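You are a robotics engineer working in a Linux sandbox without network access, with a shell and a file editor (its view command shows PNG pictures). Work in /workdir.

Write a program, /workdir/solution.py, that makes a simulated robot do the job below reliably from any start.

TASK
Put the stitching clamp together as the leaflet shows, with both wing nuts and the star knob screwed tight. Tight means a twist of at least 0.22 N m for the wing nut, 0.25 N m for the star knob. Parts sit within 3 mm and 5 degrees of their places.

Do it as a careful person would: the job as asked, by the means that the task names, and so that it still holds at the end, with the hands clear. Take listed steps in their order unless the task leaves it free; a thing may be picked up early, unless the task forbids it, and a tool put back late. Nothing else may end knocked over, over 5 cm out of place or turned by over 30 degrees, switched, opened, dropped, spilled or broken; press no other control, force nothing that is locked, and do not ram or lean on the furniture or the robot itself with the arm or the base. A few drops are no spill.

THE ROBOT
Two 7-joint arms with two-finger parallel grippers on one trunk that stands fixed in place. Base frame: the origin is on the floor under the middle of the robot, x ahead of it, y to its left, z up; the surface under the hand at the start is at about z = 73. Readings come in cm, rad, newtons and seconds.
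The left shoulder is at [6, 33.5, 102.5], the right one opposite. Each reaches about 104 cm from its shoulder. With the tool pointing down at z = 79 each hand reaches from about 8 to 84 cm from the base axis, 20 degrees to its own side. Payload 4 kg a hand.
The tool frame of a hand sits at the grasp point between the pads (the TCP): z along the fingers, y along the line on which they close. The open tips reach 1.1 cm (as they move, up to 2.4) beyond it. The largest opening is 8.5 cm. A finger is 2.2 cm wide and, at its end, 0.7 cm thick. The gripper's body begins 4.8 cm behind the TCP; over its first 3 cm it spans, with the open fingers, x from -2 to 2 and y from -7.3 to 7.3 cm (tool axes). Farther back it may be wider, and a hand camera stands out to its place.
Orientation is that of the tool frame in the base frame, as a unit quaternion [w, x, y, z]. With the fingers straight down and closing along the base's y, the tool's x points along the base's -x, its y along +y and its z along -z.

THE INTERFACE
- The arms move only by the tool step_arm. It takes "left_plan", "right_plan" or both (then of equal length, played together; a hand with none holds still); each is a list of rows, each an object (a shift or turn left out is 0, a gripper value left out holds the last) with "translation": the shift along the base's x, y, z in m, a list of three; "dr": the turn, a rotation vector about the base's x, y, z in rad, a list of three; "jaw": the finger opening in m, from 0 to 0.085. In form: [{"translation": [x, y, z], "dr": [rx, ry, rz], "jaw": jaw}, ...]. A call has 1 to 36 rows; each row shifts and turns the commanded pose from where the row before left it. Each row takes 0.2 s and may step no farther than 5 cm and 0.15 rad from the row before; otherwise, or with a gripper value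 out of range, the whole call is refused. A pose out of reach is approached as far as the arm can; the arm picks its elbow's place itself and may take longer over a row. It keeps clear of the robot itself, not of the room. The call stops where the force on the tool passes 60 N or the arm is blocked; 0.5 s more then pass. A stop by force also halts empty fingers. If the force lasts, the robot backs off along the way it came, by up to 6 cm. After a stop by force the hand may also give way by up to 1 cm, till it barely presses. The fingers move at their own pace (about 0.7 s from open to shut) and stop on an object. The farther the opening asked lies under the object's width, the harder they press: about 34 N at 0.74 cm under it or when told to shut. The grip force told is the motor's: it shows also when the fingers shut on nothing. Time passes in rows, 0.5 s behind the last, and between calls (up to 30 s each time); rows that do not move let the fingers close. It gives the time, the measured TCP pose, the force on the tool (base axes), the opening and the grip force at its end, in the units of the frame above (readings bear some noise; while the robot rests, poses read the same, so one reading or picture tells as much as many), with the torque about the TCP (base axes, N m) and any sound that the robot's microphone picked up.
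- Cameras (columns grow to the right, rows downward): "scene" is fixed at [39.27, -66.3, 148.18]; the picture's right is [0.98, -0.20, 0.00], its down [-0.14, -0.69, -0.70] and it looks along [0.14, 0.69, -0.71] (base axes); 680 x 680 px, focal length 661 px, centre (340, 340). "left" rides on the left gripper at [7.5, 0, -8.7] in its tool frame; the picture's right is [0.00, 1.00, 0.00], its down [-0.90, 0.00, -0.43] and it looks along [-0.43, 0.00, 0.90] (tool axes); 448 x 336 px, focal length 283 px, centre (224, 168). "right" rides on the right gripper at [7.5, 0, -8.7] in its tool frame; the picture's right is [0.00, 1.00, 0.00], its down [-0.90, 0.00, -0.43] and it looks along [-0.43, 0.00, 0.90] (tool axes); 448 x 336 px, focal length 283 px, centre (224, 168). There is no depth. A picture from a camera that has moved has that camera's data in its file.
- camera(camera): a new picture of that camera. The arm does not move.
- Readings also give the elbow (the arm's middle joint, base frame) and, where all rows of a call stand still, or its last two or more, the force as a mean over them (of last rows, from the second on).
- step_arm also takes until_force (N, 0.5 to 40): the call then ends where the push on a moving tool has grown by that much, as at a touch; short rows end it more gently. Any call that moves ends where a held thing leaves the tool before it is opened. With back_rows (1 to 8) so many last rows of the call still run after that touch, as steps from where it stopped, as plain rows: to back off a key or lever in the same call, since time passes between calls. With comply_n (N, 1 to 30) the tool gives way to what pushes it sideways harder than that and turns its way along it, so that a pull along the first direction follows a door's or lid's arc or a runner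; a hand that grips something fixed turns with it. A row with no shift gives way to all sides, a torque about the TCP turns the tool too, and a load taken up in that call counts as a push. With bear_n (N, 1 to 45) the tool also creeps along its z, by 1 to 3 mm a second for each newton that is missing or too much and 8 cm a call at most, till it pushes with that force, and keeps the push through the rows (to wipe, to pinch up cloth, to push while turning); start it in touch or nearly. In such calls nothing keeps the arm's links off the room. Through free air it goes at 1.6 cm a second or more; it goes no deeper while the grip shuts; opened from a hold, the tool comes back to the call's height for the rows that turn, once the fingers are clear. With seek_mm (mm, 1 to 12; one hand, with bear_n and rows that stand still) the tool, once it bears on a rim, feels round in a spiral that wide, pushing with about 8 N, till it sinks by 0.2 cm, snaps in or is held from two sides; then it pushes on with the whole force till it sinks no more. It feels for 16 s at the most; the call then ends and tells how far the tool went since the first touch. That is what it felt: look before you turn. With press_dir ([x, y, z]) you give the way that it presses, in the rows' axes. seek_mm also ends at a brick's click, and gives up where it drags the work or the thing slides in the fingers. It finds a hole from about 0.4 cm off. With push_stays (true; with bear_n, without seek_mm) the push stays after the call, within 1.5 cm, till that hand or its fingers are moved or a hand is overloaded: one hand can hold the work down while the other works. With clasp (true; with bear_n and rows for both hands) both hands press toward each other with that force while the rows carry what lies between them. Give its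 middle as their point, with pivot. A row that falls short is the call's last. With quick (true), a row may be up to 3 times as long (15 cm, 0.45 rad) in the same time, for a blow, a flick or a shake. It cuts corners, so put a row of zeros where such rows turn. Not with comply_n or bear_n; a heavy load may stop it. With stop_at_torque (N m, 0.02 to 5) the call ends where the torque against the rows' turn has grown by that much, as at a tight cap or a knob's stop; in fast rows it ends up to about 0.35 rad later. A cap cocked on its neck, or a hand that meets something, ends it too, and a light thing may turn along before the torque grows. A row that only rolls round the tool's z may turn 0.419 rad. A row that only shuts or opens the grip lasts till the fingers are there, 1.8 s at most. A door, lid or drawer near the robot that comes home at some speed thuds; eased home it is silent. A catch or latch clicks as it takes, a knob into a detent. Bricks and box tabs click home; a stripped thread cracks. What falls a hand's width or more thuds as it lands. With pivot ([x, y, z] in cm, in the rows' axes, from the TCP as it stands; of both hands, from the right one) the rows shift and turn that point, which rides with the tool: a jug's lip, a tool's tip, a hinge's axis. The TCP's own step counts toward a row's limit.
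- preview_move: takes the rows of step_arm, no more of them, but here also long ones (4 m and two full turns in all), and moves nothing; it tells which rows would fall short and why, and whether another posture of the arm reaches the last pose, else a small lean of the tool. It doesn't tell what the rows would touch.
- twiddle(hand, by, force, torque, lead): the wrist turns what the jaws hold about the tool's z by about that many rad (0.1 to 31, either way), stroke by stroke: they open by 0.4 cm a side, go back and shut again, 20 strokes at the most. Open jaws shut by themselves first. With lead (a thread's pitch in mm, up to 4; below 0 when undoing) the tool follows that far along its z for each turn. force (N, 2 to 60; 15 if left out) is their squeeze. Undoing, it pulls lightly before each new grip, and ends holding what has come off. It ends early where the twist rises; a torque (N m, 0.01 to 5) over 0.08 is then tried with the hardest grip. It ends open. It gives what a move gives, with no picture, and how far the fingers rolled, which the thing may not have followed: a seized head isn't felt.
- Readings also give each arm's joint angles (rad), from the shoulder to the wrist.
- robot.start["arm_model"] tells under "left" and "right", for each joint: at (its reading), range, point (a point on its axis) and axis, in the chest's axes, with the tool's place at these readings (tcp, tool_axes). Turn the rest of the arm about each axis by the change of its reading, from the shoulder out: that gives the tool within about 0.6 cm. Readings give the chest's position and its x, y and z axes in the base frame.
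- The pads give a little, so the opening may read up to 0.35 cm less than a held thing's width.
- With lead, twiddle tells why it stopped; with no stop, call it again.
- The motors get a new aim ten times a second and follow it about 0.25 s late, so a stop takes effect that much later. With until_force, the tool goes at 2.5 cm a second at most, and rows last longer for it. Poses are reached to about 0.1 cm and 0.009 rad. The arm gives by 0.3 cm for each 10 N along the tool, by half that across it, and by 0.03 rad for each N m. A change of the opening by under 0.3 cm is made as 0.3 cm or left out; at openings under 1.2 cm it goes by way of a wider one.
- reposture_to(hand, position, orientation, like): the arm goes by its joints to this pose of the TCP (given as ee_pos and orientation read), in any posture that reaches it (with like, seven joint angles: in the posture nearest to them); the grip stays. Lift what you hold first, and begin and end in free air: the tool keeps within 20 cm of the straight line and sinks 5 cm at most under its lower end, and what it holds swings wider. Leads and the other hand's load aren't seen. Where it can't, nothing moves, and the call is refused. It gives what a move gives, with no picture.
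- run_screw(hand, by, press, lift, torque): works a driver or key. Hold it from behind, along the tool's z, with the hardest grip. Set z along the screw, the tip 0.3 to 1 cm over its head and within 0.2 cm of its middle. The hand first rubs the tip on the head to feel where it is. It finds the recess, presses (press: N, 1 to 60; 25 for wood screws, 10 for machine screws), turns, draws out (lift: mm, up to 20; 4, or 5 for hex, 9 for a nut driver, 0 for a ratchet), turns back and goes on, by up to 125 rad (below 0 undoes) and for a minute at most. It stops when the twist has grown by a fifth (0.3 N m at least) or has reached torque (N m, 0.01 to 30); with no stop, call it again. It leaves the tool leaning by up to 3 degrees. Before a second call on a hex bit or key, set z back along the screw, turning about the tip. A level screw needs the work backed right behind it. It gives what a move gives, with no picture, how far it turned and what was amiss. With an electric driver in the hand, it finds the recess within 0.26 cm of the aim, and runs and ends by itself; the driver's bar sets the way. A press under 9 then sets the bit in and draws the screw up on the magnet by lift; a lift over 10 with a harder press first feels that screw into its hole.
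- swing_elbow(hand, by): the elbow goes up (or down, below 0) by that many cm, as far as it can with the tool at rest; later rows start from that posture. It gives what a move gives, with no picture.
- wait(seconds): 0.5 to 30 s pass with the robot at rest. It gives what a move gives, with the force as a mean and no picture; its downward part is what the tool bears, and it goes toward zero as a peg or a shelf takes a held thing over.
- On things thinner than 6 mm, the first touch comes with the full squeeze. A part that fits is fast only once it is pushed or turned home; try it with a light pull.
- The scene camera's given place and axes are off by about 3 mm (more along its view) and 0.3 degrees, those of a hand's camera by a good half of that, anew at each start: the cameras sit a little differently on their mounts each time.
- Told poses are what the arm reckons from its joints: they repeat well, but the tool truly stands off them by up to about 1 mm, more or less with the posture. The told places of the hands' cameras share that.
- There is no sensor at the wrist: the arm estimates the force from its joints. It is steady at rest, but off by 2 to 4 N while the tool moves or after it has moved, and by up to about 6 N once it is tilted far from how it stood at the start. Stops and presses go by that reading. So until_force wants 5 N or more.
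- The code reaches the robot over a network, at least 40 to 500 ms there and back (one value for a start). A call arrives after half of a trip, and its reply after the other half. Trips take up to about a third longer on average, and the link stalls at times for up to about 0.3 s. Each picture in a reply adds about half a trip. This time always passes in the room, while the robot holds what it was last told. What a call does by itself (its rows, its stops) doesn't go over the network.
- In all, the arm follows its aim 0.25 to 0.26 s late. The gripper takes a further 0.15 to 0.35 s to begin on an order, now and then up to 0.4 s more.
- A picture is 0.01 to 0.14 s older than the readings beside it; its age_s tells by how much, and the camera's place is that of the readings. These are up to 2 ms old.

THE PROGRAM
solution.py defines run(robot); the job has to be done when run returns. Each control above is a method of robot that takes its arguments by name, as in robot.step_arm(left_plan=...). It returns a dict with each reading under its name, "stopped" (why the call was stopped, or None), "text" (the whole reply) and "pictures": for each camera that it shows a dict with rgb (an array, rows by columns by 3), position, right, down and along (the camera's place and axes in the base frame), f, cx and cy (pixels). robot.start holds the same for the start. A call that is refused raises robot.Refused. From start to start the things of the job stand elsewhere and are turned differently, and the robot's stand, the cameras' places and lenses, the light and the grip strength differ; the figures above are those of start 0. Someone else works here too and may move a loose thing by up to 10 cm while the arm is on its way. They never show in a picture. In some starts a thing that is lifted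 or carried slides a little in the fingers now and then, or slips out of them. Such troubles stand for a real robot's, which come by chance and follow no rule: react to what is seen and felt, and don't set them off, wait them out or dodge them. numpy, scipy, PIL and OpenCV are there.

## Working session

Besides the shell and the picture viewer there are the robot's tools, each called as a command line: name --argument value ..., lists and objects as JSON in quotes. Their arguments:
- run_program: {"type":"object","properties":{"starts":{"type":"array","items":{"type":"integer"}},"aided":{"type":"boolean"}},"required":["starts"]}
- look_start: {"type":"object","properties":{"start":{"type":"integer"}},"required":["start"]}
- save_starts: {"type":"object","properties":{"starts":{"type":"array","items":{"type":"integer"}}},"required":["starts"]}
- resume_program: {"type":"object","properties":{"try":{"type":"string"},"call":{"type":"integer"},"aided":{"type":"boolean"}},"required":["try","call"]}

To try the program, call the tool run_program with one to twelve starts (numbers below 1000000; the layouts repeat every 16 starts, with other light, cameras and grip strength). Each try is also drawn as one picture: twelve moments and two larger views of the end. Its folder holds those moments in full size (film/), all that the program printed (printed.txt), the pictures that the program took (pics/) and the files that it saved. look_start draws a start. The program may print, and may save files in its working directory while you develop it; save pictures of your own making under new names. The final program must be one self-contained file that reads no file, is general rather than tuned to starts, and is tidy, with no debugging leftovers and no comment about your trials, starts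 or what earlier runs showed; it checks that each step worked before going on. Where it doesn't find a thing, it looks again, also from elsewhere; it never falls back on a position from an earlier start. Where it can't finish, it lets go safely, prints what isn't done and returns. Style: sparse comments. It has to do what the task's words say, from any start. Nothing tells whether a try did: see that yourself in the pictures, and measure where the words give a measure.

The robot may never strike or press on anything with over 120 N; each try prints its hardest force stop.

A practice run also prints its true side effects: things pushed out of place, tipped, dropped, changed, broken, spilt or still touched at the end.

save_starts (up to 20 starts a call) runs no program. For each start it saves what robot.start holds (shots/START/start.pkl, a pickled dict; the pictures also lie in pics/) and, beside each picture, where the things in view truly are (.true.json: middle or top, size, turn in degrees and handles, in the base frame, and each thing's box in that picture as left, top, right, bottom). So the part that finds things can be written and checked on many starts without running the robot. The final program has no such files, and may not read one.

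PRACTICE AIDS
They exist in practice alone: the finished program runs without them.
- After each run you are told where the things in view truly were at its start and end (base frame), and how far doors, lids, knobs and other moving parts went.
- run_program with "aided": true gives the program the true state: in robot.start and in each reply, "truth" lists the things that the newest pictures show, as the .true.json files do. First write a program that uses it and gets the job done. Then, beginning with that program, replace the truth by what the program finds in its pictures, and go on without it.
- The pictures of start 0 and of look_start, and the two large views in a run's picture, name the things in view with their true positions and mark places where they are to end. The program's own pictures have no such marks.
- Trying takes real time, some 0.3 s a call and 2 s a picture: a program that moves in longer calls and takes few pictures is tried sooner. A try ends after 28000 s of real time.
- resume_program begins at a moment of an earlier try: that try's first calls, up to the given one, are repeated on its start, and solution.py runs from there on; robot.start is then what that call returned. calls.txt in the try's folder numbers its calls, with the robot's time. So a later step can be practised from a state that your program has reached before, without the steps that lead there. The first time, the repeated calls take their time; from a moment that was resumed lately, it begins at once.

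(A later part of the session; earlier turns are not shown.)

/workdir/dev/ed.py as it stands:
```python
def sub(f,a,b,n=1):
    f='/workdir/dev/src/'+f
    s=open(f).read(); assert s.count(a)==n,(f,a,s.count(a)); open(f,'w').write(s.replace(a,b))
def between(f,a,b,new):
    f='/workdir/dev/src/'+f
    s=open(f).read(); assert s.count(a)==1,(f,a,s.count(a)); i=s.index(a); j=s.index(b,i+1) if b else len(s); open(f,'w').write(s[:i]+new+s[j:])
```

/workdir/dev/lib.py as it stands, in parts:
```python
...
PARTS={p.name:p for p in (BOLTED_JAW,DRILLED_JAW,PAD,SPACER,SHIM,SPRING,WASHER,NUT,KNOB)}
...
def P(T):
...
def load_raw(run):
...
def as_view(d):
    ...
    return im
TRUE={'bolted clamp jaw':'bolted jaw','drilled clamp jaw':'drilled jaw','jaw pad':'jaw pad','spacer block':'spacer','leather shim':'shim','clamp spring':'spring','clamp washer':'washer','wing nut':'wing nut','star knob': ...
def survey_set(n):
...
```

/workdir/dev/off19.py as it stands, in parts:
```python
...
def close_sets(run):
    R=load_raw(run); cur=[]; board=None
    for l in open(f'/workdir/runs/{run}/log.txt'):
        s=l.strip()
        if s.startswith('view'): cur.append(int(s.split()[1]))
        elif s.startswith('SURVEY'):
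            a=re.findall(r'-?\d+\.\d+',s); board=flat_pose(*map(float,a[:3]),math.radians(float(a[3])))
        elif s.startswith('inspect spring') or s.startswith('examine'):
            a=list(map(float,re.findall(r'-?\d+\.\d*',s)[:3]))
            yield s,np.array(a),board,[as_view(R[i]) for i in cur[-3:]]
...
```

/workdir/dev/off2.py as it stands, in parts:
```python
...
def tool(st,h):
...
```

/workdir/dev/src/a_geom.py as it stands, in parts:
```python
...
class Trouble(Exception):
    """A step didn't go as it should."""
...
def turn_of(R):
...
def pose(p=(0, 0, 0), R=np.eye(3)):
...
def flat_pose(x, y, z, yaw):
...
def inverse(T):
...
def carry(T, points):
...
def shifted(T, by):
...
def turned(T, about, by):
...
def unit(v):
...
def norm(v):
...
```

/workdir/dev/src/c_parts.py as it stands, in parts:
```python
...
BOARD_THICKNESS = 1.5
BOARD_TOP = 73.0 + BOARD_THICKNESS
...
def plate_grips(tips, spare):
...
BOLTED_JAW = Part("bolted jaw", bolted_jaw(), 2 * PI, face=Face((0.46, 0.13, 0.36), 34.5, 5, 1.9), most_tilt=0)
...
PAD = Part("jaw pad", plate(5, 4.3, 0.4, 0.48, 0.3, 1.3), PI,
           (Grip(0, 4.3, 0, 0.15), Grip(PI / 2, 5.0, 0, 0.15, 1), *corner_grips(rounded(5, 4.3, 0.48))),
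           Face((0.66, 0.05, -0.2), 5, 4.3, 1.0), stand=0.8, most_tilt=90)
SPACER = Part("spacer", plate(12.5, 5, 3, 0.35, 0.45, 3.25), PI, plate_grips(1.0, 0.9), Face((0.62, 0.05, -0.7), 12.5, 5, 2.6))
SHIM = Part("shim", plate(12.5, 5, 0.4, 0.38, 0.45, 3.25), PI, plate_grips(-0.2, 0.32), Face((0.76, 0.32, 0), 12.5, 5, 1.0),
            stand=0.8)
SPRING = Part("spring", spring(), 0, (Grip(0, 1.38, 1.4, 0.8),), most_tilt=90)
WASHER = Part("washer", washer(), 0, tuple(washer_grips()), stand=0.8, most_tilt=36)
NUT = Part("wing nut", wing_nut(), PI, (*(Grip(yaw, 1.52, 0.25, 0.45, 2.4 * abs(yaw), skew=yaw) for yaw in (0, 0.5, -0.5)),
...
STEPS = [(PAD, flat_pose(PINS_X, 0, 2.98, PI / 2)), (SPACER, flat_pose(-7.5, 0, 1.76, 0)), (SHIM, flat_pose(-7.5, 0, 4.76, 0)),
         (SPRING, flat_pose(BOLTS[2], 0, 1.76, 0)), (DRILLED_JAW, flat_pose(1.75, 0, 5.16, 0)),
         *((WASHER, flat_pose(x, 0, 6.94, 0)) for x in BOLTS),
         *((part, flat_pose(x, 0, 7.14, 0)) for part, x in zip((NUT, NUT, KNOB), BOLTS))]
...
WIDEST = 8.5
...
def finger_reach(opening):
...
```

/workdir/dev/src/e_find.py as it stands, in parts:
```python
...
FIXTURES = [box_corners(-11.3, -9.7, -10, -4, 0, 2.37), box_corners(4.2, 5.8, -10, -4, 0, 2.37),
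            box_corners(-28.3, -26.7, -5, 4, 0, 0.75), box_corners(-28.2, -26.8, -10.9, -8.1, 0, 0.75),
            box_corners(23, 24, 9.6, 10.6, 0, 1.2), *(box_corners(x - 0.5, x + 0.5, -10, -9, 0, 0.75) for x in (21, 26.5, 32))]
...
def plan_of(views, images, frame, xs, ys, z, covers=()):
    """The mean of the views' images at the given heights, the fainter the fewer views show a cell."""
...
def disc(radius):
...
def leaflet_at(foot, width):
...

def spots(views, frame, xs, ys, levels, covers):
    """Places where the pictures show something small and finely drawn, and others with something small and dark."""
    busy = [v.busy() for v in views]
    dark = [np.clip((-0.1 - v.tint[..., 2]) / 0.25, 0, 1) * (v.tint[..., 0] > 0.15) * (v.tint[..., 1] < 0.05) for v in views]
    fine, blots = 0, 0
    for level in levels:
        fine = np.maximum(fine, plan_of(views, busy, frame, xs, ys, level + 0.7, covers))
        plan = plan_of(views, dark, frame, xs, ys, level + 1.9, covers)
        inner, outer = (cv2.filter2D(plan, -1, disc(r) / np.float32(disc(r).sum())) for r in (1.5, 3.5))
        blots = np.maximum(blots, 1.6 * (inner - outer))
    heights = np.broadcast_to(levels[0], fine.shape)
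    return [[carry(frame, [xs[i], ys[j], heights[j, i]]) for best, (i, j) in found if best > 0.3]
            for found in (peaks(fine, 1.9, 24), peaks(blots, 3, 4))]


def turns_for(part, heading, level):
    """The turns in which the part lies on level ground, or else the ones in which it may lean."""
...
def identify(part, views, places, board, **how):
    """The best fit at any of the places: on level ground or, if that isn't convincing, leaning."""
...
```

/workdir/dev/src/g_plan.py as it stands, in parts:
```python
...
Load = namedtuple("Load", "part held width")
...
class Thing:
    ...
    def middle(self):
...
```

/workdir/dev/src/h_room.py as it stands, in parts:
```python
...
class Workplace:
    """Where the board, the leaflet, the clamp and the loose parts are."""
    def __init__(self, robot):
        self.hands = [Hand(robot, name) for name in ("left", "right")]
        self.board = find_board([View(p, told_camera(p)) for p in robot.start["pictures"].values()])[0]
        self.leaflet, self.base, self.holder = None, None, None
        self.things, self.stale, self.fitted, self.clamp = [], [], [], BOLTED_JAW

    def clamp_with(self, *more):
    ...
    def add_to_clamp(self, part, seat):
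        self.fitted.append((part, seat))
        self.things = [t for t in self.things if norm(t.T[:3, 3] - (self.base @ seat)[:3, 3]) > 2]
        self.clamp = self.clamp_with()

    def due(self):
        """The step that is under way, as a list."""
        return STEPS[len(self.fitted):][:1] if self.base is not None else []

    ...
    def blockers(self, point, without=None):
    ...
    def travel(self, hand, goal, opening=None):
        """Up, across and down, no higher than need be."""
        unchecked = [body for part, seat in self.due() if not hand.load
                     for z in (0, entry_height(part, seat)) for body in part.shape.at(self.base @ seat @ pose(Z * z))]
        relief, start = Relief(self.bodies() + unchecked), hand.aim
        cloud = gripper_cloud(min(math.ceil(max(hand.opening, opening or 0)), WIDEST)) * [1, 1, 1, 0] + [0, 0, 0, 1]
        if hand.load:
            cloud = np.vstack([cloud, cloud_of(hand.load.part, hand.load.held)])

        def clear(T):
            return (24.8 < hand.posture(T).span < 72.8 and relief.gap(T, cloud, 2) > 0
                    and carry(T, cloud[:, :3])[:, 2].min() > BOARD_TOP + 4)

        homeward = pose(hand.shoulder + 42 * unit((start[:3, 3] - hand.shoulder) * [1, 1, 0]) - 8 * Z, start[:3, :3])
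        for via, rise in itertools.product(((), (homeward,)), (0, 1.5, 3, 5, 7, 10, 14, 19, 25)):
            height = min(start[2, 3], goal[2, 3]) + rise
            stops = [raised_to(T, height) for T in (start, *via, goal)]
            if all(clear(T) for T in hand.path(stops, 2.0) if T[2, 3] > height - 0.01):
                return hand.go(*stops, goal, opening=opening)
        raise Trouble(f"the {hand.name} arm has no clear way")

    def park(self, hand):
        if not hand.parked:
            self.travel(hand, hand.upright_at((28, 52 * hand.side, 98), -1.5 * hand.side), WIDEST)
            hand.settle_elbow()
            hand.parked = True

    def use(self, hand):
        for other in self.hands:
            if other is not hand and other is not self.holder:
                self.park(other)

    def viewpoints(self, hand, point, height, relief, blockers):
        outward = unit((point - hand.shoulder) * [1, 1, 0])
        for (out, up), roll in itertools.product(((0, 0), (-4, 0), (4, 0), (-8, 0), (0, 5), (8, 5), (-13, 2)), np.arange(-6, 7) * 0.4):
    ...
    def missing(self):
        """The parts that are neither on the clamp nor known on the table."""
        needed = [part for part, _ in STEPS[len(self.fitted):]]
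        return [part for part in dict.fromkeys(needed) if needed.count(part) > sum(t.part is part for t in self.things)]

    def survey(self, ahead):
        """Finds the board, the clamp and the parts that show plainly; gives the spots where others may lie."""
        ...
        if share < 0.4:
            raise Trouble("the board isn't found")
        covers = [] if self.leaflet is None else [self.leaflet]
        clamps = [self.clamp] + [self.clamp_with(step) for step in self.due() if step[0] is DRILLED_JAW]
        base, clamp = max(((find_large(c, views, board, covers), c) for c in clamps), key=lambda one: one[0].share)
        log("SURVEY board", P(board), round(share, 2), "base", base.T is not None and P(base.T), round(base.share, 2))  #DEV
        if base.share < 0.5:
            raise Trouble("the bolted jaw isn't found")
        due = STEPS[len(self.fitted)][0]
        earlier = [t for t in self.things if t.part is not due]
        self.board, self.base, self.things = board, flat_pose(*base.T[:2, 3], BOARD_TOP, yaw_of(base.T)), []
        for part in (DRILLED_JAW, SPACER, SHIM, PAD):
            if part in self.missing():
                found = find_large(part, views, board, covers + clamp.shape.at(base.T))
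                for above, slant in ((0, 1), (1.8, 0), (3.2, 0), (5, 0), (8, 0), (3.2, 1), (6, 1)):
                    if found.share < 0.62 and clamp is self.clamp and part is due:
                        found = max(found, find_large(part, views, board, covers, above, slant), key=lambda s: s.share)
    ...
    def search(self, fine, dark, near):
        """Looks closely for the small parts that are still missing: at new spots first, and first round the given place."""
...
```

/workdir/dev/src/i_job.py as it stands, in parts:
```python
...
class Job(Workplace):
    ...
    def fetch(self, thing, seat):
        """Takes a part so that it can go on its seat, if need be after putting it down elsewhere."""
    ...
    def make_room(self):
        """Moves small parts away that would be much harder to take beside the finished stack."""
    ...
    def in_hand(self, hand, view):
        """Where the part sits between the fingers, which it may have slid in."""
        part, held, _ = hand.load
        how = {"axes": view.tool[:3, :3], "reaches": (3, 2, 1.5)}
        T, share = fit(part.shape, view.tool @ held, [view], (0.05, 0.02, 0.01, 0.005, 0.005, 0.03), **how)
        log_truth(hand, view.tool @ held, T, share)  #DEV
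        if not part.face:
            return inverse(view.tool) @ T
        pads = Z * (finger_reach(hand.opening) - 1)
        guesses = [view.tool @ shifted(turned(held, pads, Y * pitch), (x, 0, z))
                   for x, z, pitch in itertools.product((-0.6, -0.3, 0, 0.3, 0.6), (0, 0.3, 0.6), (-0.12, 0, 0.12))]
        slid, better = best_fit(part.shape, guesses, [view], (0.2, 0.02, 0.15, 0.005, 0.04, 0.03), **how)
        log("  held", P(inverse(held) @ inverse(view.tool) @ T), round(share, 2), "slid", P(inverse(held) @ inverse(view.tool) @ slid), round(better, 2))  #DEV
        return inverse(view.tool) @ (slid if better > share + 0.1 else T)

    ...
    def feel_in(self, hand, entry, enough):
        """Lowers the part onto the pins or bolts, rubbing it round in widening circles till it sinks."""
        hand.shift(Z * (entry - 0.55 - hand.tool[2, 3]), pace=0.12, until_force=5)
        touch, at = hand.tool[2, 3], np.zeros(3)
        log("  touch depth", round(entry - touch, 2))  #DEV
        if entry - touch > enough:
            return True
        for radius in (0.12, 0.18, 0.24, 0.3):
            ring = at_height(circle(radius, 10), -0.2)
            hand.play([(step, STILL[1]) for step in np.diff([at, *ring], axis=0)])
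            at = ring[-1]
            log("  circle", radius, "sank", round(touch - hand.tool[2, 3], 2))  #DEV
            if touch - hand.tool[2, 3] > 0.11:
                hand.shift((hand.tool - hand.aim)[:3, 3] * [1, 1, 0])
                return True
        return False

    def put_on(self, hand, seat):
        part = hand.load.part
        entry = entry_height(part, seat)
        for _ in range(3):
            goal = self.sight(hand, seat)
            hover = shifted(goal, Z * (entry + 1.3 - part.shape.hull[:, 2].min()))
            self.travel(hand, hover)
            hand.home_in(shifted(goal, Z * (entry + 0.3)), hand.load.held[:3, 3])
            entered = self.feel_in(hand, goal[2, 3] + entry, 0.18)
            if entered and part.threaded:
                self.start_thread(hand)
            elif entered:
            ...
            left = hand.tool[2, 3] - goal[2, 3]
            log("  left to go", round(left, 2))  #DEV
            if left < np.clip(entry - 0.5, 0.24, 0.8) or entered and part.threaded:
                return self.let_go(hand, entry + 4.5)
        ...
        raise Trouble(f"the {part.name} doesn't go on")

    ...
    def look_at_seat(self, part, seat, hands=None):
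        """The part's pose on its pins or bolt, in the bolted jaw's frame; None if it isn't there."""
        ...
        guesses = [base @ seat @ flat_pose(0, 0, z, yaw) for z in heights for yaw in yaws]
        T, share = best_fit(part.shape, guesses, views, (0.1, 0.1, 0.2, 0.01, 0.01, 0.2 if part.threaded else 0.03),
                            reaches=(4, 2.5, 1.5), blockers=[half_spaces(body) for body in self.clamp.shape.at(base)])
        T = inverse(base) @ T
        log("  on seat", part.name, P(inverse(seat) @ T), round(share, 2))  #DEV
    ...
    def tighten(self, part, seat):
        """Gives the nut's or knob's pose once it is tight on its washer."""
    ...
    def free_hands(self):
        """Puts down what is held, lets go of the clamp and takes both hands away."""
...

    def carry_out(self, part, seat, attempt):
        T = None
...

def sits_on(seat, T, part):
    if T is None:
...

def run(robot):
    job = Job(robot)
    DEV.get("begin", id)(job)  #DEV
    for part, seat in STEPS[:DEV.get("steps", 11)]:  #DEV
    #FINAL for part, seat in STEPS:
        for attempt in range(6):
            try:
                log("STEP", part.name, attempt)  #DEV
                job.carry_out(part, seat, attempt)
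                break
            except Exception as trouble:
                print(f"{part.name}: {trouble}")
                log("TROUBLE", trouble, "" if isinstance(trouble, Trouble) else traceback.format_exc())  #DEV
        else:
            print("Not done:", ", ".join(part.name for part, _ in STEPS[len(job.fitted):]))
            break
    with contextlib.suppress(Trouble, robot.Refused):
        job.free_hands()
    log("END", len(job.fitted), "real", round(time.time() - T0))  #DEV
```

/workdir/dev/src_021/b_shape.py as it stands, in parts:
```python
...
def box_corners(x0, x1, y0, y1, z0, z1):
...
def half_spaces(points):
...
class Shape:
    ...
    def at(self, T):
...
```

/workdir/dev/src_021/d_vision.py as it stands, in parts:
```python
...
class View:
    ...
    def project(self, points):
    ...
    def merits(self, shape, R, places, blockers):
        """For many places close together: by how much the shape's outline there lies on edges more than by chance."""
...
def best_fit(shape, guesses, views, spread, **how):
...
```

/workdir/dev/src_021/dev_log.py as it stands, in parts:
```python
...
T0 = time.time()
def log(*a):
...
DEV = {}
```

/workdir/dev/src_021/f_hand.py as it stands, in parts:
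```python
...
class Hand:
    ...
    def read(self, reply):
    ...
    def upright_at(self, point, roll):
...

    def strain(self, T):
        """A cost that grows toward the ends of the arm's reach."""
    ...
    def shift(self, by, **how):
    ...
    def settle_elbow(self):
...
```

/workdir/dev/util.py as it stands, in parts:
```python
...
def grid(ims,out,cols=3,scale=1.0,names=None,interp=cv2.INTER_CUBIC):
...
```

```bash
cd /workdir/dev; cp -r src src_022; cat > e_.py <<'E'
from ed import *
# stands
sub('e_find.py',"""            box_corners(-28.3, -26.7, -5, 4, 0, 0.75), box_corners(-28.2, -26.8, -10.9, -8.1, 0, 0.75),""",
"""            box_corners(-32.5, -22.5, -1.5, 0.5, 0, 0.75), box_corners(-29.7, -25.3, -10.4, -8.6, 0, 0.75),""")
sub('c_parts.py',"plate_grips(-0.2, 0.32)","plate_grips(-0.45, 0.57)")
# washers on edge
sub('c_parts.py',"stand=0.8, most_tilt=36)","stand=0.8, most_tilt=90)")
between('e_find.py',"def spots(","    heights = np.broadcast_to",'''def disc_mean(plan, radius):
    return cv2.filter2D(plan, -1, disc(radius) / np.float32(disc(radius).sum()))


def spots(views, frame, xs, ys, levels, covers):
    """Places where the pictures show something small and finely drawn or not green, and others with something dark."""
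    busy = [v.busy() for v in views]
    dark = [np.clip((-0.1 - v.tint[..., 2]) / 0.25, 0, 1) * (v.tint[..., 0] > 0.15) * (v.tint[..., 1] < 0.05) for v in views]
    plan = plan_of(views, [np.clip((v.tint[..., 0] - 0.05) / 0.15, 0, 1) for v in views], frame, xs, ys, levels[0] + 1.2, covers)
    fine, blots = 1.2 * disc_mean(plan, 0.8) - 1.8 * disc_mean(plan, 2), 0
    for level in levels:
        fine = np.maximum(fine, plan_of(views, busy, frame, xs, ys, level + 0.7, covers))
        plan = plan_of(views, dark, frame, xs, ys, level + 1.9, covers)
        blots = np.maximum(blots, 1.6 * (disc_mean(plan, 1.5) - disc_mean(plan, 3.5)))
''')
# the list of steps
sub('h_room.py',"self.things, self.stale, self.fitted, self.clamp = [], [], [], BOLTED_JAW",
"self.things, self.stale, self.fitted, self.todo, self.clamp = [], [], [], list(STEPS), BOLTED_JAW")
sub('h_room.py',"""        self.fitted.append((part, seat))
""","""        self.fitted.append((part, seat))
        self.todo.pop(0)
""")
sub('h_room.py',"return STEPS[len(self.fitted):][:1] if self.base is not None else []","return self.todo[:1] if self.base is not None else []")
sub('h_room.py',"needed = [part for part, _ in STEPS[len(self.fitted):]]","needed = [part for part, _ in self.todo]")
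sub('h_room.py',"due = STEPS[len(self.fitted)][0]","due = self.todo[0][0]")
# escape
sub('h_room.py',"""        homeward = pose(hand.shoulder + 42 * unit((start[:3, 3] - hand.shoulder) * [1, 1, 0]) - 8 * Z, start[:3, :3])
        for via, rise in itertools.product(((), (homeward,)), (0, 1.5, 3, 5, 7, 10, 14, 19, 25)):""",
"""        for via, rise in itertools.product(((), (hand.mid_reach(),)), (0, 1.5, 3, 5, 7, 10, 14, 19, 25)):""")
between('h_room.py',"    def park(","    def use(",'''    def park(self, hand):
        if hand.parked:
            return
        home = hand.upright_at((28, 52 * hand.side, 98), -1.5 * hand.side)
        try:
            self.travel(hand, home, WIDEST)
        except Trouble:
            hand.shift(8 * unit((hand.mid_reach() - hand.aim)[:3, 3]), until_force=5)
            self.travel(hand, home, WIDEST)
        hand.settle_elbow()
        hand.parked = True

''')
sub('f_hand.py',"""    def strain(self, T):""","""    def mid_reach(self):
        return pose(self.shoulder + 42 * unit((self.aim[:3, 3] - self.shoulder) * [1, 1, 0]) - 8 * Z, self.aim[:3, :3])

    def strain(self, T):""")
# slides of small parts
between('i_job.py',"        if not part.face:\n            return inverse(view.tool) @ T","        log(\"  held\"",'''        # with a small part, a shift along the line of sight hardly shows
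        xs, loose, margin = ((-0.6, -0.3, 0, 0.3, 0.6), 0.2, 0.1) if part.face else ((0,), 0.05, 0.18)
        pivot = Z * (finger_reach(hand.opening) - 1) if part.face else carry(held, part.shape.middle)
        pitch = 0.12 if part.face else 0.25 * (part is WASHER)
        guesses = [view.tool @ shifted(turned(held, pivot, Y * by), (x, 0, z))
                   for x, z, by in itertools.product(xs, (0, 0.3, 0.6), {-pitch, 0, pitch})]
        slid, better = best_fit(part.shape, guesses, [view], (loose, 0.02, 0.15, 0.005, pitch / 3, 0.03), **how)
''')
sub('i_job.py',"(slid if better > share + 0.1 else T)","(slid if better > share + margin else T)")
sub('i_job.py',"goal[2, 3] + entry, 0.18)","goal[2, 3] + entry, 0.18 if part.threaded or part is PAD else 0.4)")
sub('i_job.py',"left < np.clip(entry - 0.5, 0.24, 0.8)","left < np.clip(entry - 0.4, 0.24, 0.85)")
between('i_job.py',"    def carry_out(","def sits_on",'''    def check_washer(self, x):
        """Makes sure that the washer is still on the bolt at x; if it isn't, its step is due again."""
        washer = self.fitted.pop(next(i for i, (part, T) in enumerate(self.fitted) if part is WASHER and T[0, 3] == x))
        self.todo.insert(0, washer)
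        self.clamp = self.clamp_with()
        if not sits_on(washer[1], self.look_at_seat(*washer), WASHER):
            raise Trouble("its washer has come off")
        self.add_to_clamp(*washer)

    def carry_out(self, part, seat, attempt):
        T = None
        if attempt or part in self.missing():
            lost_at = next((hand.tool[:3, 3] for hand in self.hands if attempt and not hand.parked), None)
            self.free_hands()
            places = self.survey((0, 0, 7, -7, 4, 0)[attempt])
            T = self.look_at_seat(part, seat) if attempt else None
            if T is None:
                self.search(*places, lost_at)
        if part is SPACER and attempt < 2 and T is None:
            self.make_room()
        if T is None or not (part.threaded or sits_on(seat, T, part)):
            if T is not None:
                self.things = [t for t in self.things if t.part is not part or not part.face] + [Thing(part, self.base @ T)]
            things = sorted((t for t in self.things if t.part is part), key=lambda t: t.middle()[2] < BOARD_TOP + 4)
            if not things:
                raise Trouble(f"the {part.name} isn't found")
            if part.threaded:
                self.check_washer(seat[0, 3])
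            self.put_on(*self.fetch(things[attempt // 2 % len(things)] if T is None else self.things[-1], seat))
            if not part.threaded and not sits_on(seat, self.look_at_seat(part, seat), part):
                raise Trouble(f"the {part.name} doesn't sit on its place")
        self.add_to_clamp(part, self.tighten(part, seat) if part.threaded else seat)


''')
between('i_job.py',"def run(robot):",None,'''def run(robot):
    job, attempt, troubles = Job(robot), 0, 0
    DEV.get("begin", id)(job)  #DEV
    while job.todo and attempt < 6 and troubles < 25:
        if len(job.fitted) >= DEV.get("steps", 11):  #DEV
            break  #DEV
        part, seat = job.todo[0]
        try:
            log("STEP", part.name, attempt)  #DEV
            job.carry_out(part, seat, attempt)
            attempt = 0
        except Exception as trouble:
            attempt, troubles = attempt + 1, troubles + 1
            print(f"{part.name}: {trouble}")
            log("TROUBLE", trouble, "" if isinstance(trouble, Trouble) else traceback.format_exc())  #DEV
    if job.todo:
        print("Not done:", ", ".join(part.name for part, _ in job.todo))
    with contextlib.suppress(Trouble, robot.Refused):
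        job.free_hands()
    log("END", len(job.fitted), "real", round(time.time() - T0))  #DEV
''')
E
python3 e_.py && grep -n "add_to_clamp\|fitted" src/*.py | grep -v DEV | cut -c1-150
```

```text
src/h_room.py:12:        self.things, self.stale, self.fitted, self.todo, self.clamp = [], [], [], list(STEPS), BOLTED_JAW
src/h_room.py:15:        fitted, shape = [*self.fitted, *more], Shape(BOLTED_JAW.shape.step).add(BOLTED_JAW.shape, np.eye(4))
src/h_room.py:16:        for part, T in fitted:
src/h_room.py:18:        faces = [part.face._replace(height=T[2, 3] + part.shape.hull[:, 2].max()) for part, T in fitted if part.face]
src/h_room.py:21:    def add_to_clamp(self, part, seat):
src/h_room.py:22:        self.fitted.append((part, seat))
src/h_room.py:178:        if self.fitted:
src/i_job.py:336:        washer = self.fitted.pop(next(i for i, (part, T) in enumerate(self.fitted) if part is WASHER and T[0, 3] == x))
src/i_job.py:341:        self.add_to_clamp(*washer)
src/i_job.py:365:        self.add_to_clamp(part, self.tighten(part, seat) if part.threaded else seat)
```

```bash
cd /workdir/dev; export OMP_NUM_THREADS=1 OPENBLAS_NUM_THREADS=1; cat > e_.py <<'E'
from ed import *
between('h_room.py',"    def add_to_clamp(","    def due(",'''    def add_to_clamp(self, part, seat):
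        self.todo.pop(0)
        self.fitted.append((part, seat))
        self.things = [t for t in self.things if t.part is not part or norm((inverse(self.base @ seat) @ t.T)[:3, 3]) > 2]
        self.clamp = self.clamp_with()

''')
sub('i_job.py',"""        T, share = best_fit(part.shape, guesses, views, (0.1, 0.1, 0.2, 0.01, 0.01, 0.2 if part.threaded else 0.03),
                            reaches=(4, 2.5, 1.5), blockers=[half_spaces(body) for body in self.clamp.shape.at(base)])
""","""        beside = [body for t in self.things if t.part is not part and norm(t.middle() - (base @ seat)[:3, 3]) < 4
                  for body in t.part.shape.at(t.T)]
        T, share = best_fit(part.shape, guesses, views, (0.1, 0.1, 0.2, 0.01, 0.01, 0.2 if part.threaded else 0.03),
                            reaches=(4, 2.5, 1.5), blockers=[half_spaces(body) for body in self.clamp.shape.at(base) + beside])
""")
E
python3 e_.py
cat > off28.py <<'E'
from lib import *
import types
out=[]
def log(*a): out.append(a)
def log_truth(*a): pass
import lib; lib.log=log; lib.log_truth=log_truth
for run in sys.argv[1:]:
    R=load_raw(run)
    L=open(f'/workdir/runs/{run}/log.txt').read().split('\n')
    for i,r in enumerate(R):
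        part=PARTS.get(r['part'])
        if part and not part.face:
            v=as_view(r); h=types.SimpleNamespace(load=Load(part,r['held'],r['opening']),opening=r['opening'])
            H=Job.in_hand(None,h,v); a=out[-1]; m=part.shape.middle
            k=L.index(f'      view {i}'); touch=next((l.split()[-1] for l in L[k:k+16] if 'touch depth' in l),'-')
            if a[-1]-a[2]>0.11: print(run[-2:],i,part.name[:6].ljust(6),a[2],f'{a[-1]-a[2]:+.2f}','touch',touch.ljust(5),(carry(H,m)-carry(r['held'],m)).round(2),f"p{turn_of(H[:3,:3]@r['held'][:3,:3].T)[1]:.2f}")
E
python3 off28.py $(cd ../runs; ls -d 022_* 020_* 019_*) 2>&1 | tail -70
```

```text
Traceback (most recent call last):
  File "/workdir/dev/off28.py", line 15, in <module>
    k=L.index(f'      view {i}'); touch=next((l.split()[-1] for l in L[k:k+16] if 'touch depth' in l),'-')
ValueError: '      view 172' is not in list
```

```bash
cd /workdir/dev; export OMP_NUM_THREADS=1 OPENBLAS_NUM_THREADS=1; cat > off29.py <<'E'
from lib import *
import re,time
for run in sys.argv[1:]:
    R=load_raw(run); cur=[]; n=-1; seen=[]
    for l in open(f'/workdir/runs/{run}/log.txt'):
        s=l.strip()
        if s.startswith('view'): cur.append(int(s.split()[1]))
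        elif s.startswith('STEP') and s.endswith(' 0'): n+=1
        elif s.startswith('SURVEY'):
            f=[float(x) for x in re.findall(r'-?\d+\.\d+',s)]
            board=flat_pose(*f[:3],math.radians(f[3])); base=flat_pose(*f[6:9],math.radians(f[9]))
        elif s.startswith('examine') and 'washer' in s:
            place=np.array([float(x) for x in s[s.index('[')+1:s.index(']')].split()])
            if sum(norm(place-p)<1 for p in seen)>=2: continue
            seen.append(place)
            w=Workplace.__new__(Workplace); w.fitted=STEPS[:n]; w.clamp=w.clamp_with(); w.things=[]; w.board=board; w.base=base; w.holder=None; w.leaflet=leaflet_at(board@flat_pose(0,30,-1.5,0),40)
            V=[as_view(R[i]) for i in cur[-3:]]; t=time.time()
            one=identify(WASHER,V,[pose(place)],board,span=1.8,blockers=w.blockers(place+0.5*Z))
            print(run[-2:],cur[-1],place,s[s.index("'washer'")+10:][:52],'->',one.T is not None and P(one.T),round(one.share,2),round(one.evidence,1),round(time.time()-t,1),flush=True)
E
python3 off29.py 022_start33 > /tmp/a33.txt & python3 off29.py 022_start45 022_start47 > /tmp/a45.txt; wait; cat /tmp/a33.txt /tmp/a45.txt | awk '{ if ($(NF-2)>0.42) print }'; cat /tmp/a33.txt /tmp/a45.txt | wc -l
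```

```text
33 75 [43.8 -0.6 74.5] '[42.77 -0.91 74.98 y-0.2 t9.8]', 0.45, 0.7)] -> [43.63 -0.76 75.77 y-89.5 t89.8] 0.49 1.5 1.4
33 78 [50.2 19.  76.3] '[50.80 18.00 76.26 y-0.2 t0.0]', 0.18, -0.3)] -> [49.38 20.68 75.33 y20.4 t89.3] 0.57 1.6 1.4
33 81 [48.  36.3 74.5] '[47.68 35.51 75.30 y0.2 t0.0]', 0.25, -0.5)] -> [48.10 37.49 75.66 y-2.5 t65.3] 0.53 1.8 1.3
33 84 [47.4 27.1 74.5] '[47.57 27.64 74.73 y0.6 t28.1]', 0.27, -0.3)] -> [46.87 27.96 75.42 y-100.2 t93.2] 0.51 1.0 1.4
33 90 [54.  21.9 76.3] '[53.89 21.17 75.11 y4.4 t29.8]', 0.22, -0.2)] -> [54.48 20.81 75.34 y73.2 t85.1] 0.49 0.9 1.5
33 93 [ 34.  -29.3  74.5] '[32.92 -27.42 73.73 y-0.5 t45.6]', 0.47, 0.9)] -> [33.35 -27.48 75.37 y71.7 t86.4] 0.55 1.4 1.2
33 99 [ 38.  -27.6  74.9] '[37.77 -28.24 74.97 y8.7 t44.6]', 0.3, 0.0)] -> [38.80 -29.08 75.37 y-0.4 t68.3] 0.52 1.5 1.4
33 118 [ 61.  -29.6  74.5] '[59.62 -30.55 73.60 y1.9 t45.1]', 0.43, 0.7)] -> [62.45 -27.65 74.08 y-3.2 t85.3] 0.48 1.2 1.2
33 121 [43.5 15.6 74.5] '[43.03 14.68 74.76 y0.0 t11.0]', 0.27, -0.1)] -> [43.93 14.34 75.62 y-34.1 t84.0] 0.49 1.2 1.3
33 127 [ 54.9 -11.8  74.5] '[52.93 -10.67 75.30 y0.0 t0.0]', 0.1, -0.2)] -> [52.93 -12.04 75.46 y-0.7 t60.8] 0.65 1.4 1.3
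33 136 [48.2 36.6 74.5] '[47.71 35.75 74.75 y0.5 t27.5]', 0.29, -0.1)] -> [47.60 36.96 75.65 y-1.7 t70.6] 0.47 1.1 1.3
33 158 [34.  38.7 74.5] '[35.48 37.18 74.50 y-0.1 t0.0]', 0.29, -0.1)] -> [34.60 39.21 74.26 y7.5 t97.1] 0.49 1.1 1.2
33 161 [44.2 15.4 74.5] '[43.30 15.07 74.50 y0.0 t0.0]', 0.39, 0.5)] -> [43.78 14.76 75.82 y86.8 t89.7] 0.62 2.5 1.3
33 164 [ 60.9 -29.6  74.5] '[59.44 -30.52 73.68 y0.4 t45.8]', 0.5, 1.1)] -> [62.62 -29.48 73.96 y105.4 t96.8] 0.55 1.8 1.1
33 167 [50.2 19.3 76.3] '[50.74 20.97 76.26 y-0.1 t0.0]', 0.22, -0.9)] -> [49.43 21.12 75.45 y-8.3 t87.0] 0.49 1.1 1.3
33 170 [47.9 27.1 74.5] '[47.55 27.87 75.30 y0.6 t0.0]', 0.27, -0.4)] -> [48.92 29.02 75.70 y20.2 t79.7] 0.5 1.2 1.2
33 173 [54.2 19.5 76.3] '[53.39 20.96 76.26 y0.0 t0.0]', 0.22, -0.8)] -> [54.49 19.39 75.49 y112.1 t98.6] 0.65 1.4 1.3
33 176 [53.9 21.7 76.3] '[53.40 20.96 76.26 y0.1 t0.0]', 0.23, -0.8)] -> [54.48 20.93 75.38 y69.9 t83.8] 0.57 1.0 1.4
33 201 [ 54.2 -11.7  74.5] '[52.89 -10.65 75.30 y0.0 t0.0]', 0.06, -0.1)] -> [52.44 -12.04 75.49 y0.2 t60.7] 0.61 1.1 1.2
33 210 [ 34.  -29.5  74.5] '[34.66 -28.48 74.50 y-0.5 t0.0]', 0.26, -0.4)] -> [34.86 -29.13 75.41 y-3.9 t73.2] 0.58 2.0 1.2
33 238 [ 50.7 -12.4  74.5] '[50.12 -11.48 74.83 y-2.4 t24.1]', 0.35, 0.2)] -> [50.65 -12.36 75.71 y-1.2 t87.5] 0.53 1.7 1.4
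33 241 [34.5 38.2 74.5] '[33.76 36.66 73.67 y-10.3 t45.1]', 0.37, 0.3)] -> [34.62 39.21 74.24 y6.8 t96.9] 0.48 0.8 1.1
33 253 [55.5 19.  74.5] '[53.66 17.28 75.30 y-0.0 t0.0]', 0.11, -0.3)] -> [54.46 20.25 75.57 y104.4 t93.5] 0.51 1.2 1.3
45 146 [42.5  5.1 74.5] '[42.01 5.02 75.27 y5.6 t43.5]', 0.28, -0.1)] -> [40.50 5.54 75.65 y-2.7 t91.4] 0.57 1.4 1.3
45 149 [54.9 23.8 74.5] '[53.29 22.97 75.30 y-0.0 t0.0]', 0.13, -0.3)] -> [54.04 22.73 75.75 y-106.1 t94.6] 0.62 1.6 1.4
45 155 [ 31.7 -23.4  74.5] '[32.47 -22.52 74.50 y-0.1 t0.0]', 0.26, -0.4)] -> [30.65 -21.92 75.47 y-179.5 t92.9] 0.43 0.9 1.2
45 177 [48.2 41.9 74.5] '[47.72 41.12 75.30 y-0.6 t0.0]', 0.25, -0.5)] -> [47.78 42.49 75.64 y-4.6 t73.7] 0.48 1.2 1.3
45 180 [53.9 27.2 76.3] '[53.65 26.46 75.37 y-5.3 t34.0]', 0.28, -0.1)] -> [53.17 27.56 75.19 y-3.4 t83.1] 0.48 0.9 1.4
45 183 [52.3 -6.6 74.5] '[51.67 -5.69 75.25 y5.4 t33.1]', 0.32, 0.0)] -> [50.38 -6.92 75.65 y-1.1 t73.5] 0.61 1.1 1.3
45 189 [42.3  4.9 74.5] '[41.94 5.16 75.23 y-5.4 t41.6]', 0.36, 0.3)] -> [41.44 5.54 75.66 y-7.0 t89.5] 0.5 0.7 1.3
45 195 [ 31.7 -23.9  74.5] '[32.47 -22.56 74.50 y0.0 t0.0]', 0.27, -0.3)] -> [32.37 -23.36 75.54 y-1.8 t81.8] 0.5 1.5 1.2
45 217 [34.5 44.  74.5] '[36.08 44.84 73.74 y1.4 t42.3]', 0.33, 0.2)] -> [34.51 45.20 73.98 y2.9 t98.3] 0.49 1.3 1.2
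45 220 [43.7 20.3 74.5] '[42.69 20.66 75.21 y-1.5 t32.5]', 0.42, 0.6)] -> [42.21 21.03 75.72 y-2.0 t89.7] 0.6 1.7 1.4
45 235 [53.7 24.9 76.3] '[53.48 26.48 75.40 y0.0 t35.4]', 0.31, 0.0)] -> [54.48 25.91 75.28 y2.2 t88.7] 0.57 1.5 1.3
45 257 [62.6 43.2 74.5] '[62.43 43.25 73.00 y0.2 t0.0]', 0.42, 0.5)] -> [62.07 44.02 74.01 y-15.4 t90.7] 0.49 1.3 1.2
45 263 [52.5 -6.4 74.5] '[51.68 -6.04 75.18 y7.3 t36.2]', 0.33, 0.1)] -> [52.63 -5.50 75.43 y-0.9 t71.9] 0.49 1.2 1.4
45 297 [43.  21.1 74.5] '[42.67 20.70 75.07 y-5.4 t42.4]', 0.44, 0.7)] -> [42.11 21.05 75.72 y-2.4 t90.2] 0.46 0.6 1.4
45 300 [53.7 26.9 76.3] '[53.27 26.43 75.62 y-2.6 t30.0]', 0.26, -0.1)] -> [54.58 25.59 75.28 y-109.1 t96.5] 0.52 0.8 1.3
45 303 [55.2 24.1 74.5] '[53.26 22.50 75.30 y0.0 t0.0]', 0.11, -0.3)] -> [54.39 25.28 75.22 y-4.3 t85.5] 0.5 0.6 1.4
47 66 [ 68.1 -14.2  74.5] '[66.93 -16.00 74.52 y-1.1 t21.9]', 0.25, -0.2)] -> [67.73 -14.16 73.95 y9.7 t69.0] 0.56 1.4 1.4
47 75 [ 66.5 -14.9  76.3] '[66.21 -16.02 76.26 y-0.0 t0.0]', 0.17, -1.4)] -> [67.47 -15.42 74.02 y-80.1 t87.1] 0.57 1.3 1.2
47 81 [50.5 31.1 74.5] '[50.51 30.61 75.20 y7.7 t33.1]', 0.26, -0.4)] -> [50.76 32.45 75.72 y3.8 t68.3] 0.54 1.5 1.3
47 84 [48.4 -5.9 74.5] '[47.08 -5.64 75.02 y0.1 t26.6]', 0.33, 0.1)] -> [46.67 -7.01 75.76 y2.1 t92.1] 0.6 1.6 1.1
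74
```

```bash
cd /workdir; dev/brief.sh 022_start45 | sed 's/ EX \[[^E]*)\]/ EX/g' | cut -c1-300; grep "^45.*8[01]\.[0-9]\]" /tmp/a45.txt; grep "^47.*8[01]\.[0-9]\]" /tmp/a45.txt; grep -n "SURVEY" runs/022_start45/log.txt | tail -2; head -c 1500 runs/022_start45/printed.txt; tail -3 runs/022_start45/calls.txt
```

```text
== 022_start45
 jaw pad 0: EX EX EX EX EX EX EX i0.89 way(1.0,l,p0.0,0) ll0.92 INJECT
     TROUBLE the jaw pad slipped out of the fingers
180.0 jaw pad 1: b0.89 S[0.00 -0.03 -0.28 y-0.1 t0.1] 0.66 NOCOL i0.75 way(11.3,r,p0,0.78) ll0.87 i0.78 way(1.1,r,p0.0,0) ll0.88 b0.9 d0.33 L0.04 b0.73 S[-0.02 0.16 0.02 y0.1 t0.5] 0.77
312.9 spacer 0: i0.76 way(1.5,l,p0.0,0) ll0.64 b0.85 d0.56 L-0.08 b0.81 S[0.07 0.03 -0.05 y0.2 t0.3] 0.76
368.9 shim 0: i0.93 way(1.3,l,p0.0,0) ll0.9 b0.76 d0.54 L0.56 b0.8 S[0.03 0.03 0.01 y0.2 t1.0] 0.9
417.5 spring 0: i0.55 id0.65t0.0 way(2.2,r,p0.0,0) ll0.6 b0.81 d0.57 L0.09 b0.8 S[-0.05 0.04 0.07 y0.1 t0.6] 0.61
477.4 drilled jaw 0: i0.73 way(1.1,l,p0.0,0) ll0.94 b0.76 d0.54 L0.05 b0.77 S[-0.04 0.06 0.09 y-0.0 t0.1] 0.92
533.6 washer 0: i0.93 way(1.8,l,p0.0,0) ll0.82 b0.72 d0.14 c0.23 L0.27 b0.68 S[0.01 0.00 0.08 y0.0 t0.3] 0.86
581.7 washer 0: i0.93 way(1.7,r,p0.0,0) ll0.85 INJECT
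     TROUBLE the washer slipped out of the fingers
613.9 washer 1: b0.83 S[-0.02 -0.04 0.05 y0.0 t0.0] 0.16 i0.93 way(1.7,r,p0.0,0) ll0.86 b0.66 d0.57 L0.36 b0.75 S[-0.01 -0.02 0.04 y-0.0 t0.3] 0.83
741.6 washer 0: i0.94 way(1.7,r,p0.0,0) ll0.87 b0.65 d0.19 L1.01 b0.63 d0.28 L0.91 b0.64 d0.36
     TROUBLE the washer slipped out of the fingers
818.7 washer 1: b0.73 S[-0.01 -0.07 -0.06 y-0.0 t0.1] 0.35 EX EX EX EX EX EX EX EX EX
     TROUBLE the washer isn't found
967.8 washer 2: b0.71 S[-0.03 -0.03 -0.13 y-0.0 t0.0] 0.37 EX EX EX EX EX EX EX EX EX EX
     TROUBLE the washer isn't found
1130.3 washer 3: b0.74 S[-0.02 -0.05 0.64 y0.0 t0.0] 0.29 EX EX EX EX EX EX EX EX EX EX
     TROUBLE the washer isn't found
1294.9 washer 4: b0.73 S[0.04 0.01 -0.23 y-0.0 t0.0] 0.32 EX EX EX EX EX EX EX EX EX EX
     TROUBLE the washer isn't found
1463.3 washer 5:
     no look
     no look b0.72 S[-0.04 -0.06 -0.09 y-0.0 t0.0] 0.33 EX EX EX EX EX EX EX EX EX EX
     TROUBLE the washer isn't found
     END 7 real 3224
45 140 [51.1  4.8 81.4] '[49.29 3.02 74.50 y-0.1 t0.0]', 0.07, -0.2)] -> [49.29 2.88 74.50 y-0.1 t0.0] 0.08 -0.2 1.2
45 192 [51.4  5.5 81.4] '[50.69 5.51 81.44 y0.0 t0.0]', 0.34, 0.4)] -> [50.98 5.74 81.40 y-0.0 t0.0] 0.27 -0.3 1.0
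45 195 [ 31.7 -23.9  74.5] '[32.47 -22.56 74.50 y0.0 t0.0]', 0.27, -0.3)] -> [32.37 -23.36 75.54 y-1.8 t81.8] 0.5 1.5 1.2
47 72 [ 64.5 -11.7  81.4] '[64.47 -10.67 81.44 y-0.0 t0.0]', 0.39, 0.9)] -> [64.47 -10.69 81.40 y-0.1 t0.0] 0.37 0.7 1.1
945:SURVEY board [46.75 9.67 74.50 y-92.7 t0.0] 0.83 base [50.87 10.31 74.50 y-93.3 t0.2] 0.71
1050:SURVEY board [46.74 9.68 74.50 y-92.6 t0.0] 0.84 base [50.94 10.30 74.50 y-93.5 t0.1] 0.69
jaw pad: the jaw pad slipped out of the fingers
washer: the washer slipped out of the fingers
washer: the washer slipped out of the fingers
washer: the washer isn't found
washer: the washer isn't found
washer: the washer isn't found
washer: the washer isn't found
washer: the washer isn't found
Not done: washer, wing nut, wing nut, star knob
855 1633.4 s camera
856 1639.8 s step_arm
857 1642.9 s reposture_to
```

```bash
cd /workdir/dev; export OMP_NUM_THREADS=1 OPENBLAS_NUM_THREADS=1; cat > off26.py <<'E'
from lib import *
R=load_raw('022_start45')
ims=[]
p=np.array([51.1,5.2,82.2])
for i in (124,126,136,137,138,139,140,190,191,192):
    v=as_view(R[i]); u=v.project(p).astype(int) if R[i]['held'] is None else np.array([224,215])
    im=np.pad(v.rgb,((60,60),(60,60),(0,0)))[u[1]:u[1]+120,u[0]:u[0]+120]
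    ims.append(cv2.resize(im,None,fx=3,fy=3,interpolation=cv2.INTER_CUBIC))
grid(ims,'/workdir/v/a.png',5)
E
python3 off26.py
```

```text
(no output)
```

View /workdir/v/a.png

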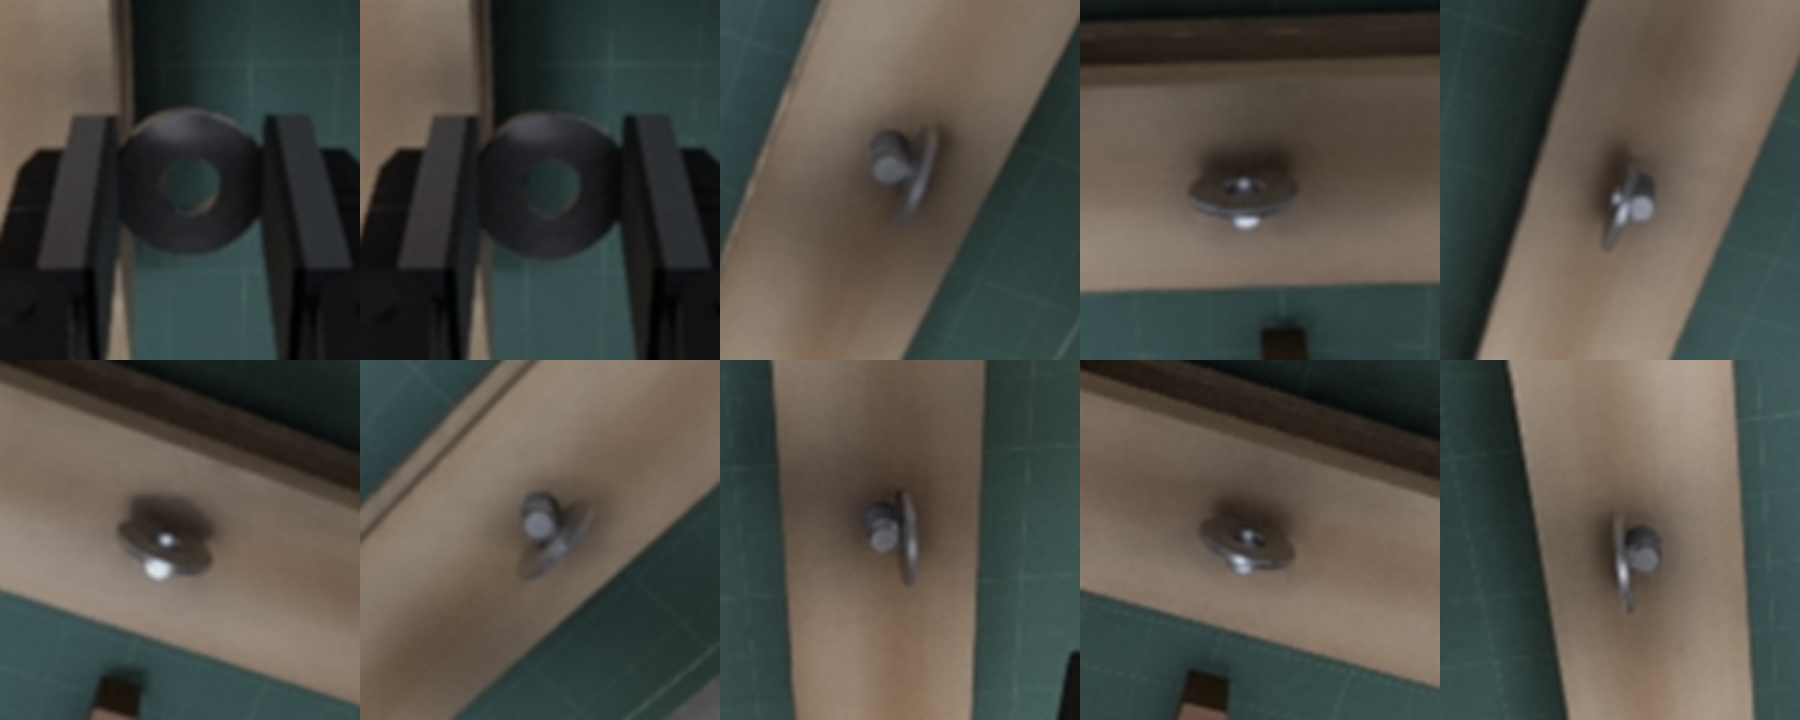

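```bash
cd /workdir/dev; export OMP_NUM_THREADS=1 OPENBLAS_NUM_THREADS=1; cat > e_.py <<'E'
from ed import *
between('e_find.py',"    heights = [0] * bool(outside < span)","    guesses.sort(",'''    grounds = [0] * bool(outside < span) + [-BOARD_THICKNESS] * bool(outside > -overhang)
    if part.stand and level and outside < 0:
        grounds.append(part.stand)
    steps, guesses = np.linspace(-span, span, 15), []
    for heights in [grounds] + [[height]] * bool(height > 1):
        offsets = place - Z * height + list(itertools.product(steps, steps, heights))
        for R in turns_for(part, heading, level):
            places = offsets - [*(R @ shape.middle)[:2], (shape.hull @ R[2]).min()]
            merit = sum(v.merits(shape, R, places, blockers) for v in views)
            guesses.append((merit.max(), pose(places[merit.argmax()], R)))
''')
E
python3 e_.py; python3 off29.py 022_start33 > /tmp/a33.txt & python3 off29.py 022_start45 022_start47 > /tmp/a45.txt; wait; cat /tmp/a33.txt /tmp/a45.txt | awk '{ if ($(NF-2)>0.6 || $(NF-1)>2) print }'; cat /tmp/a33.txt /tmp/a45.txt | wc -l;  cat off21.py
```

```text
33 127 [ 54.9 -11.8  74.5] '[52.93 -10.67 75.30 y0.0 t0.0]', 0.1, -0.2)] -> [52.93 -12.04 75.46 y-0.7 t60.8] 0.65 1.4 1.3
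33 161 [44.2 15.4 74.5] '[43.30 15.07 74.50 y0.0 t0.0]', 0.39, 0.5)] -> [43.78 14.76 75.82 y86.8 t89.7] 0.62 2.5 1.4
33 173 [54.2 19.5 76.3] '[53.39 20.96 76.26 y0.0 t0.0]', 0.22, -0.8)] -> [54.71 20.77 75.37 y0.3 t87.7] 0.61 1.2 1.6
33 201 [ 54.2 -11.7  74.5] '[52.89 -10.65 75.30 y0.0 t0.0]', 0.06, -0.1)] -> [52.44 -12.04 75.49 y0.2 t60.7] 0.61 1.1 1.3
33 204 [ 53.8 -11.8  79.8] '[53.06 -12.52 75.21 y1.7 t33.6]', 0.4, 0.6)] -> [54.01 -10.90 75.62 y176.4 t99.1] 0.67 1.7 1.4
45 149 [54.9 23.8 74.5] '[53.29 22.97 75.30 y-0.0 t0.0]', 0.13, -0.3)] -> [54.04 22.73 75.75 y-106.1 t94.6] 0.62 1.6 1.4
45 183 [52.3 -6.6 74.5] '[51.67 -5.69 75.25 y5.4 t33.1]', 0.32, 0.0)] -> [50.38 -6.92 75.65 y-1.1 t73.5] 0.61 1.1 1.3
45 192 [51.4  5.5 81.4] '[50.69 5.51 81.44 y0.0 t0.0]', 0.34, 0.4)] -> [50.98 5.56 82.47 y-22.6 t83.2] 0.65 2.5 1.5
47 72 [ 64.5 -11.7  81.4] '[64.47 -10.67 81.44 y-0.0 t0.0]', 0.39, 0.9)] -> [64.64 -10.57 82.29 y6.7 t46.9] 0.67 3.5 1.4
74
from lib import *
import time
def log(*a): pass
import lib; lib.log=log
cv2.setNumThreads(1)
for n in map(int,sys.argv[1:]):
    V,tags,things,meta=survey_set(n); t0=time.time()
    w=Workplace.__new__(Workplace); w.leaflet=w.base=w.holder=None; w.things=[]; w.fitted=[]; w.clamp=BOLTED_JAW; w.overview=lambda a:V[:8]
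    fine,dark=w.survey(0); s=''
    for t in w.things:
        e=min(math.dist(t.middle()[:2],u['centre'][:2]) for u in things[t.part.name])
        if e>0.35: s+=f' {t.part.name} off {e:.1f}'
    miss=[(p.name,[min([round(math.dist(f[:2],u['centre'][:2]),1) for f in (dark if p is KNOB else fine)]+[99]) for u in things[p.name]]) for p in w.missing()]
    print(n,round(math.dist(w.base[:2,3],things['bolted jaw'][0]['centre'][:2]),2),s,miss,len(fine),f'{time.time()-t0:.0f}s',flush=True)
```

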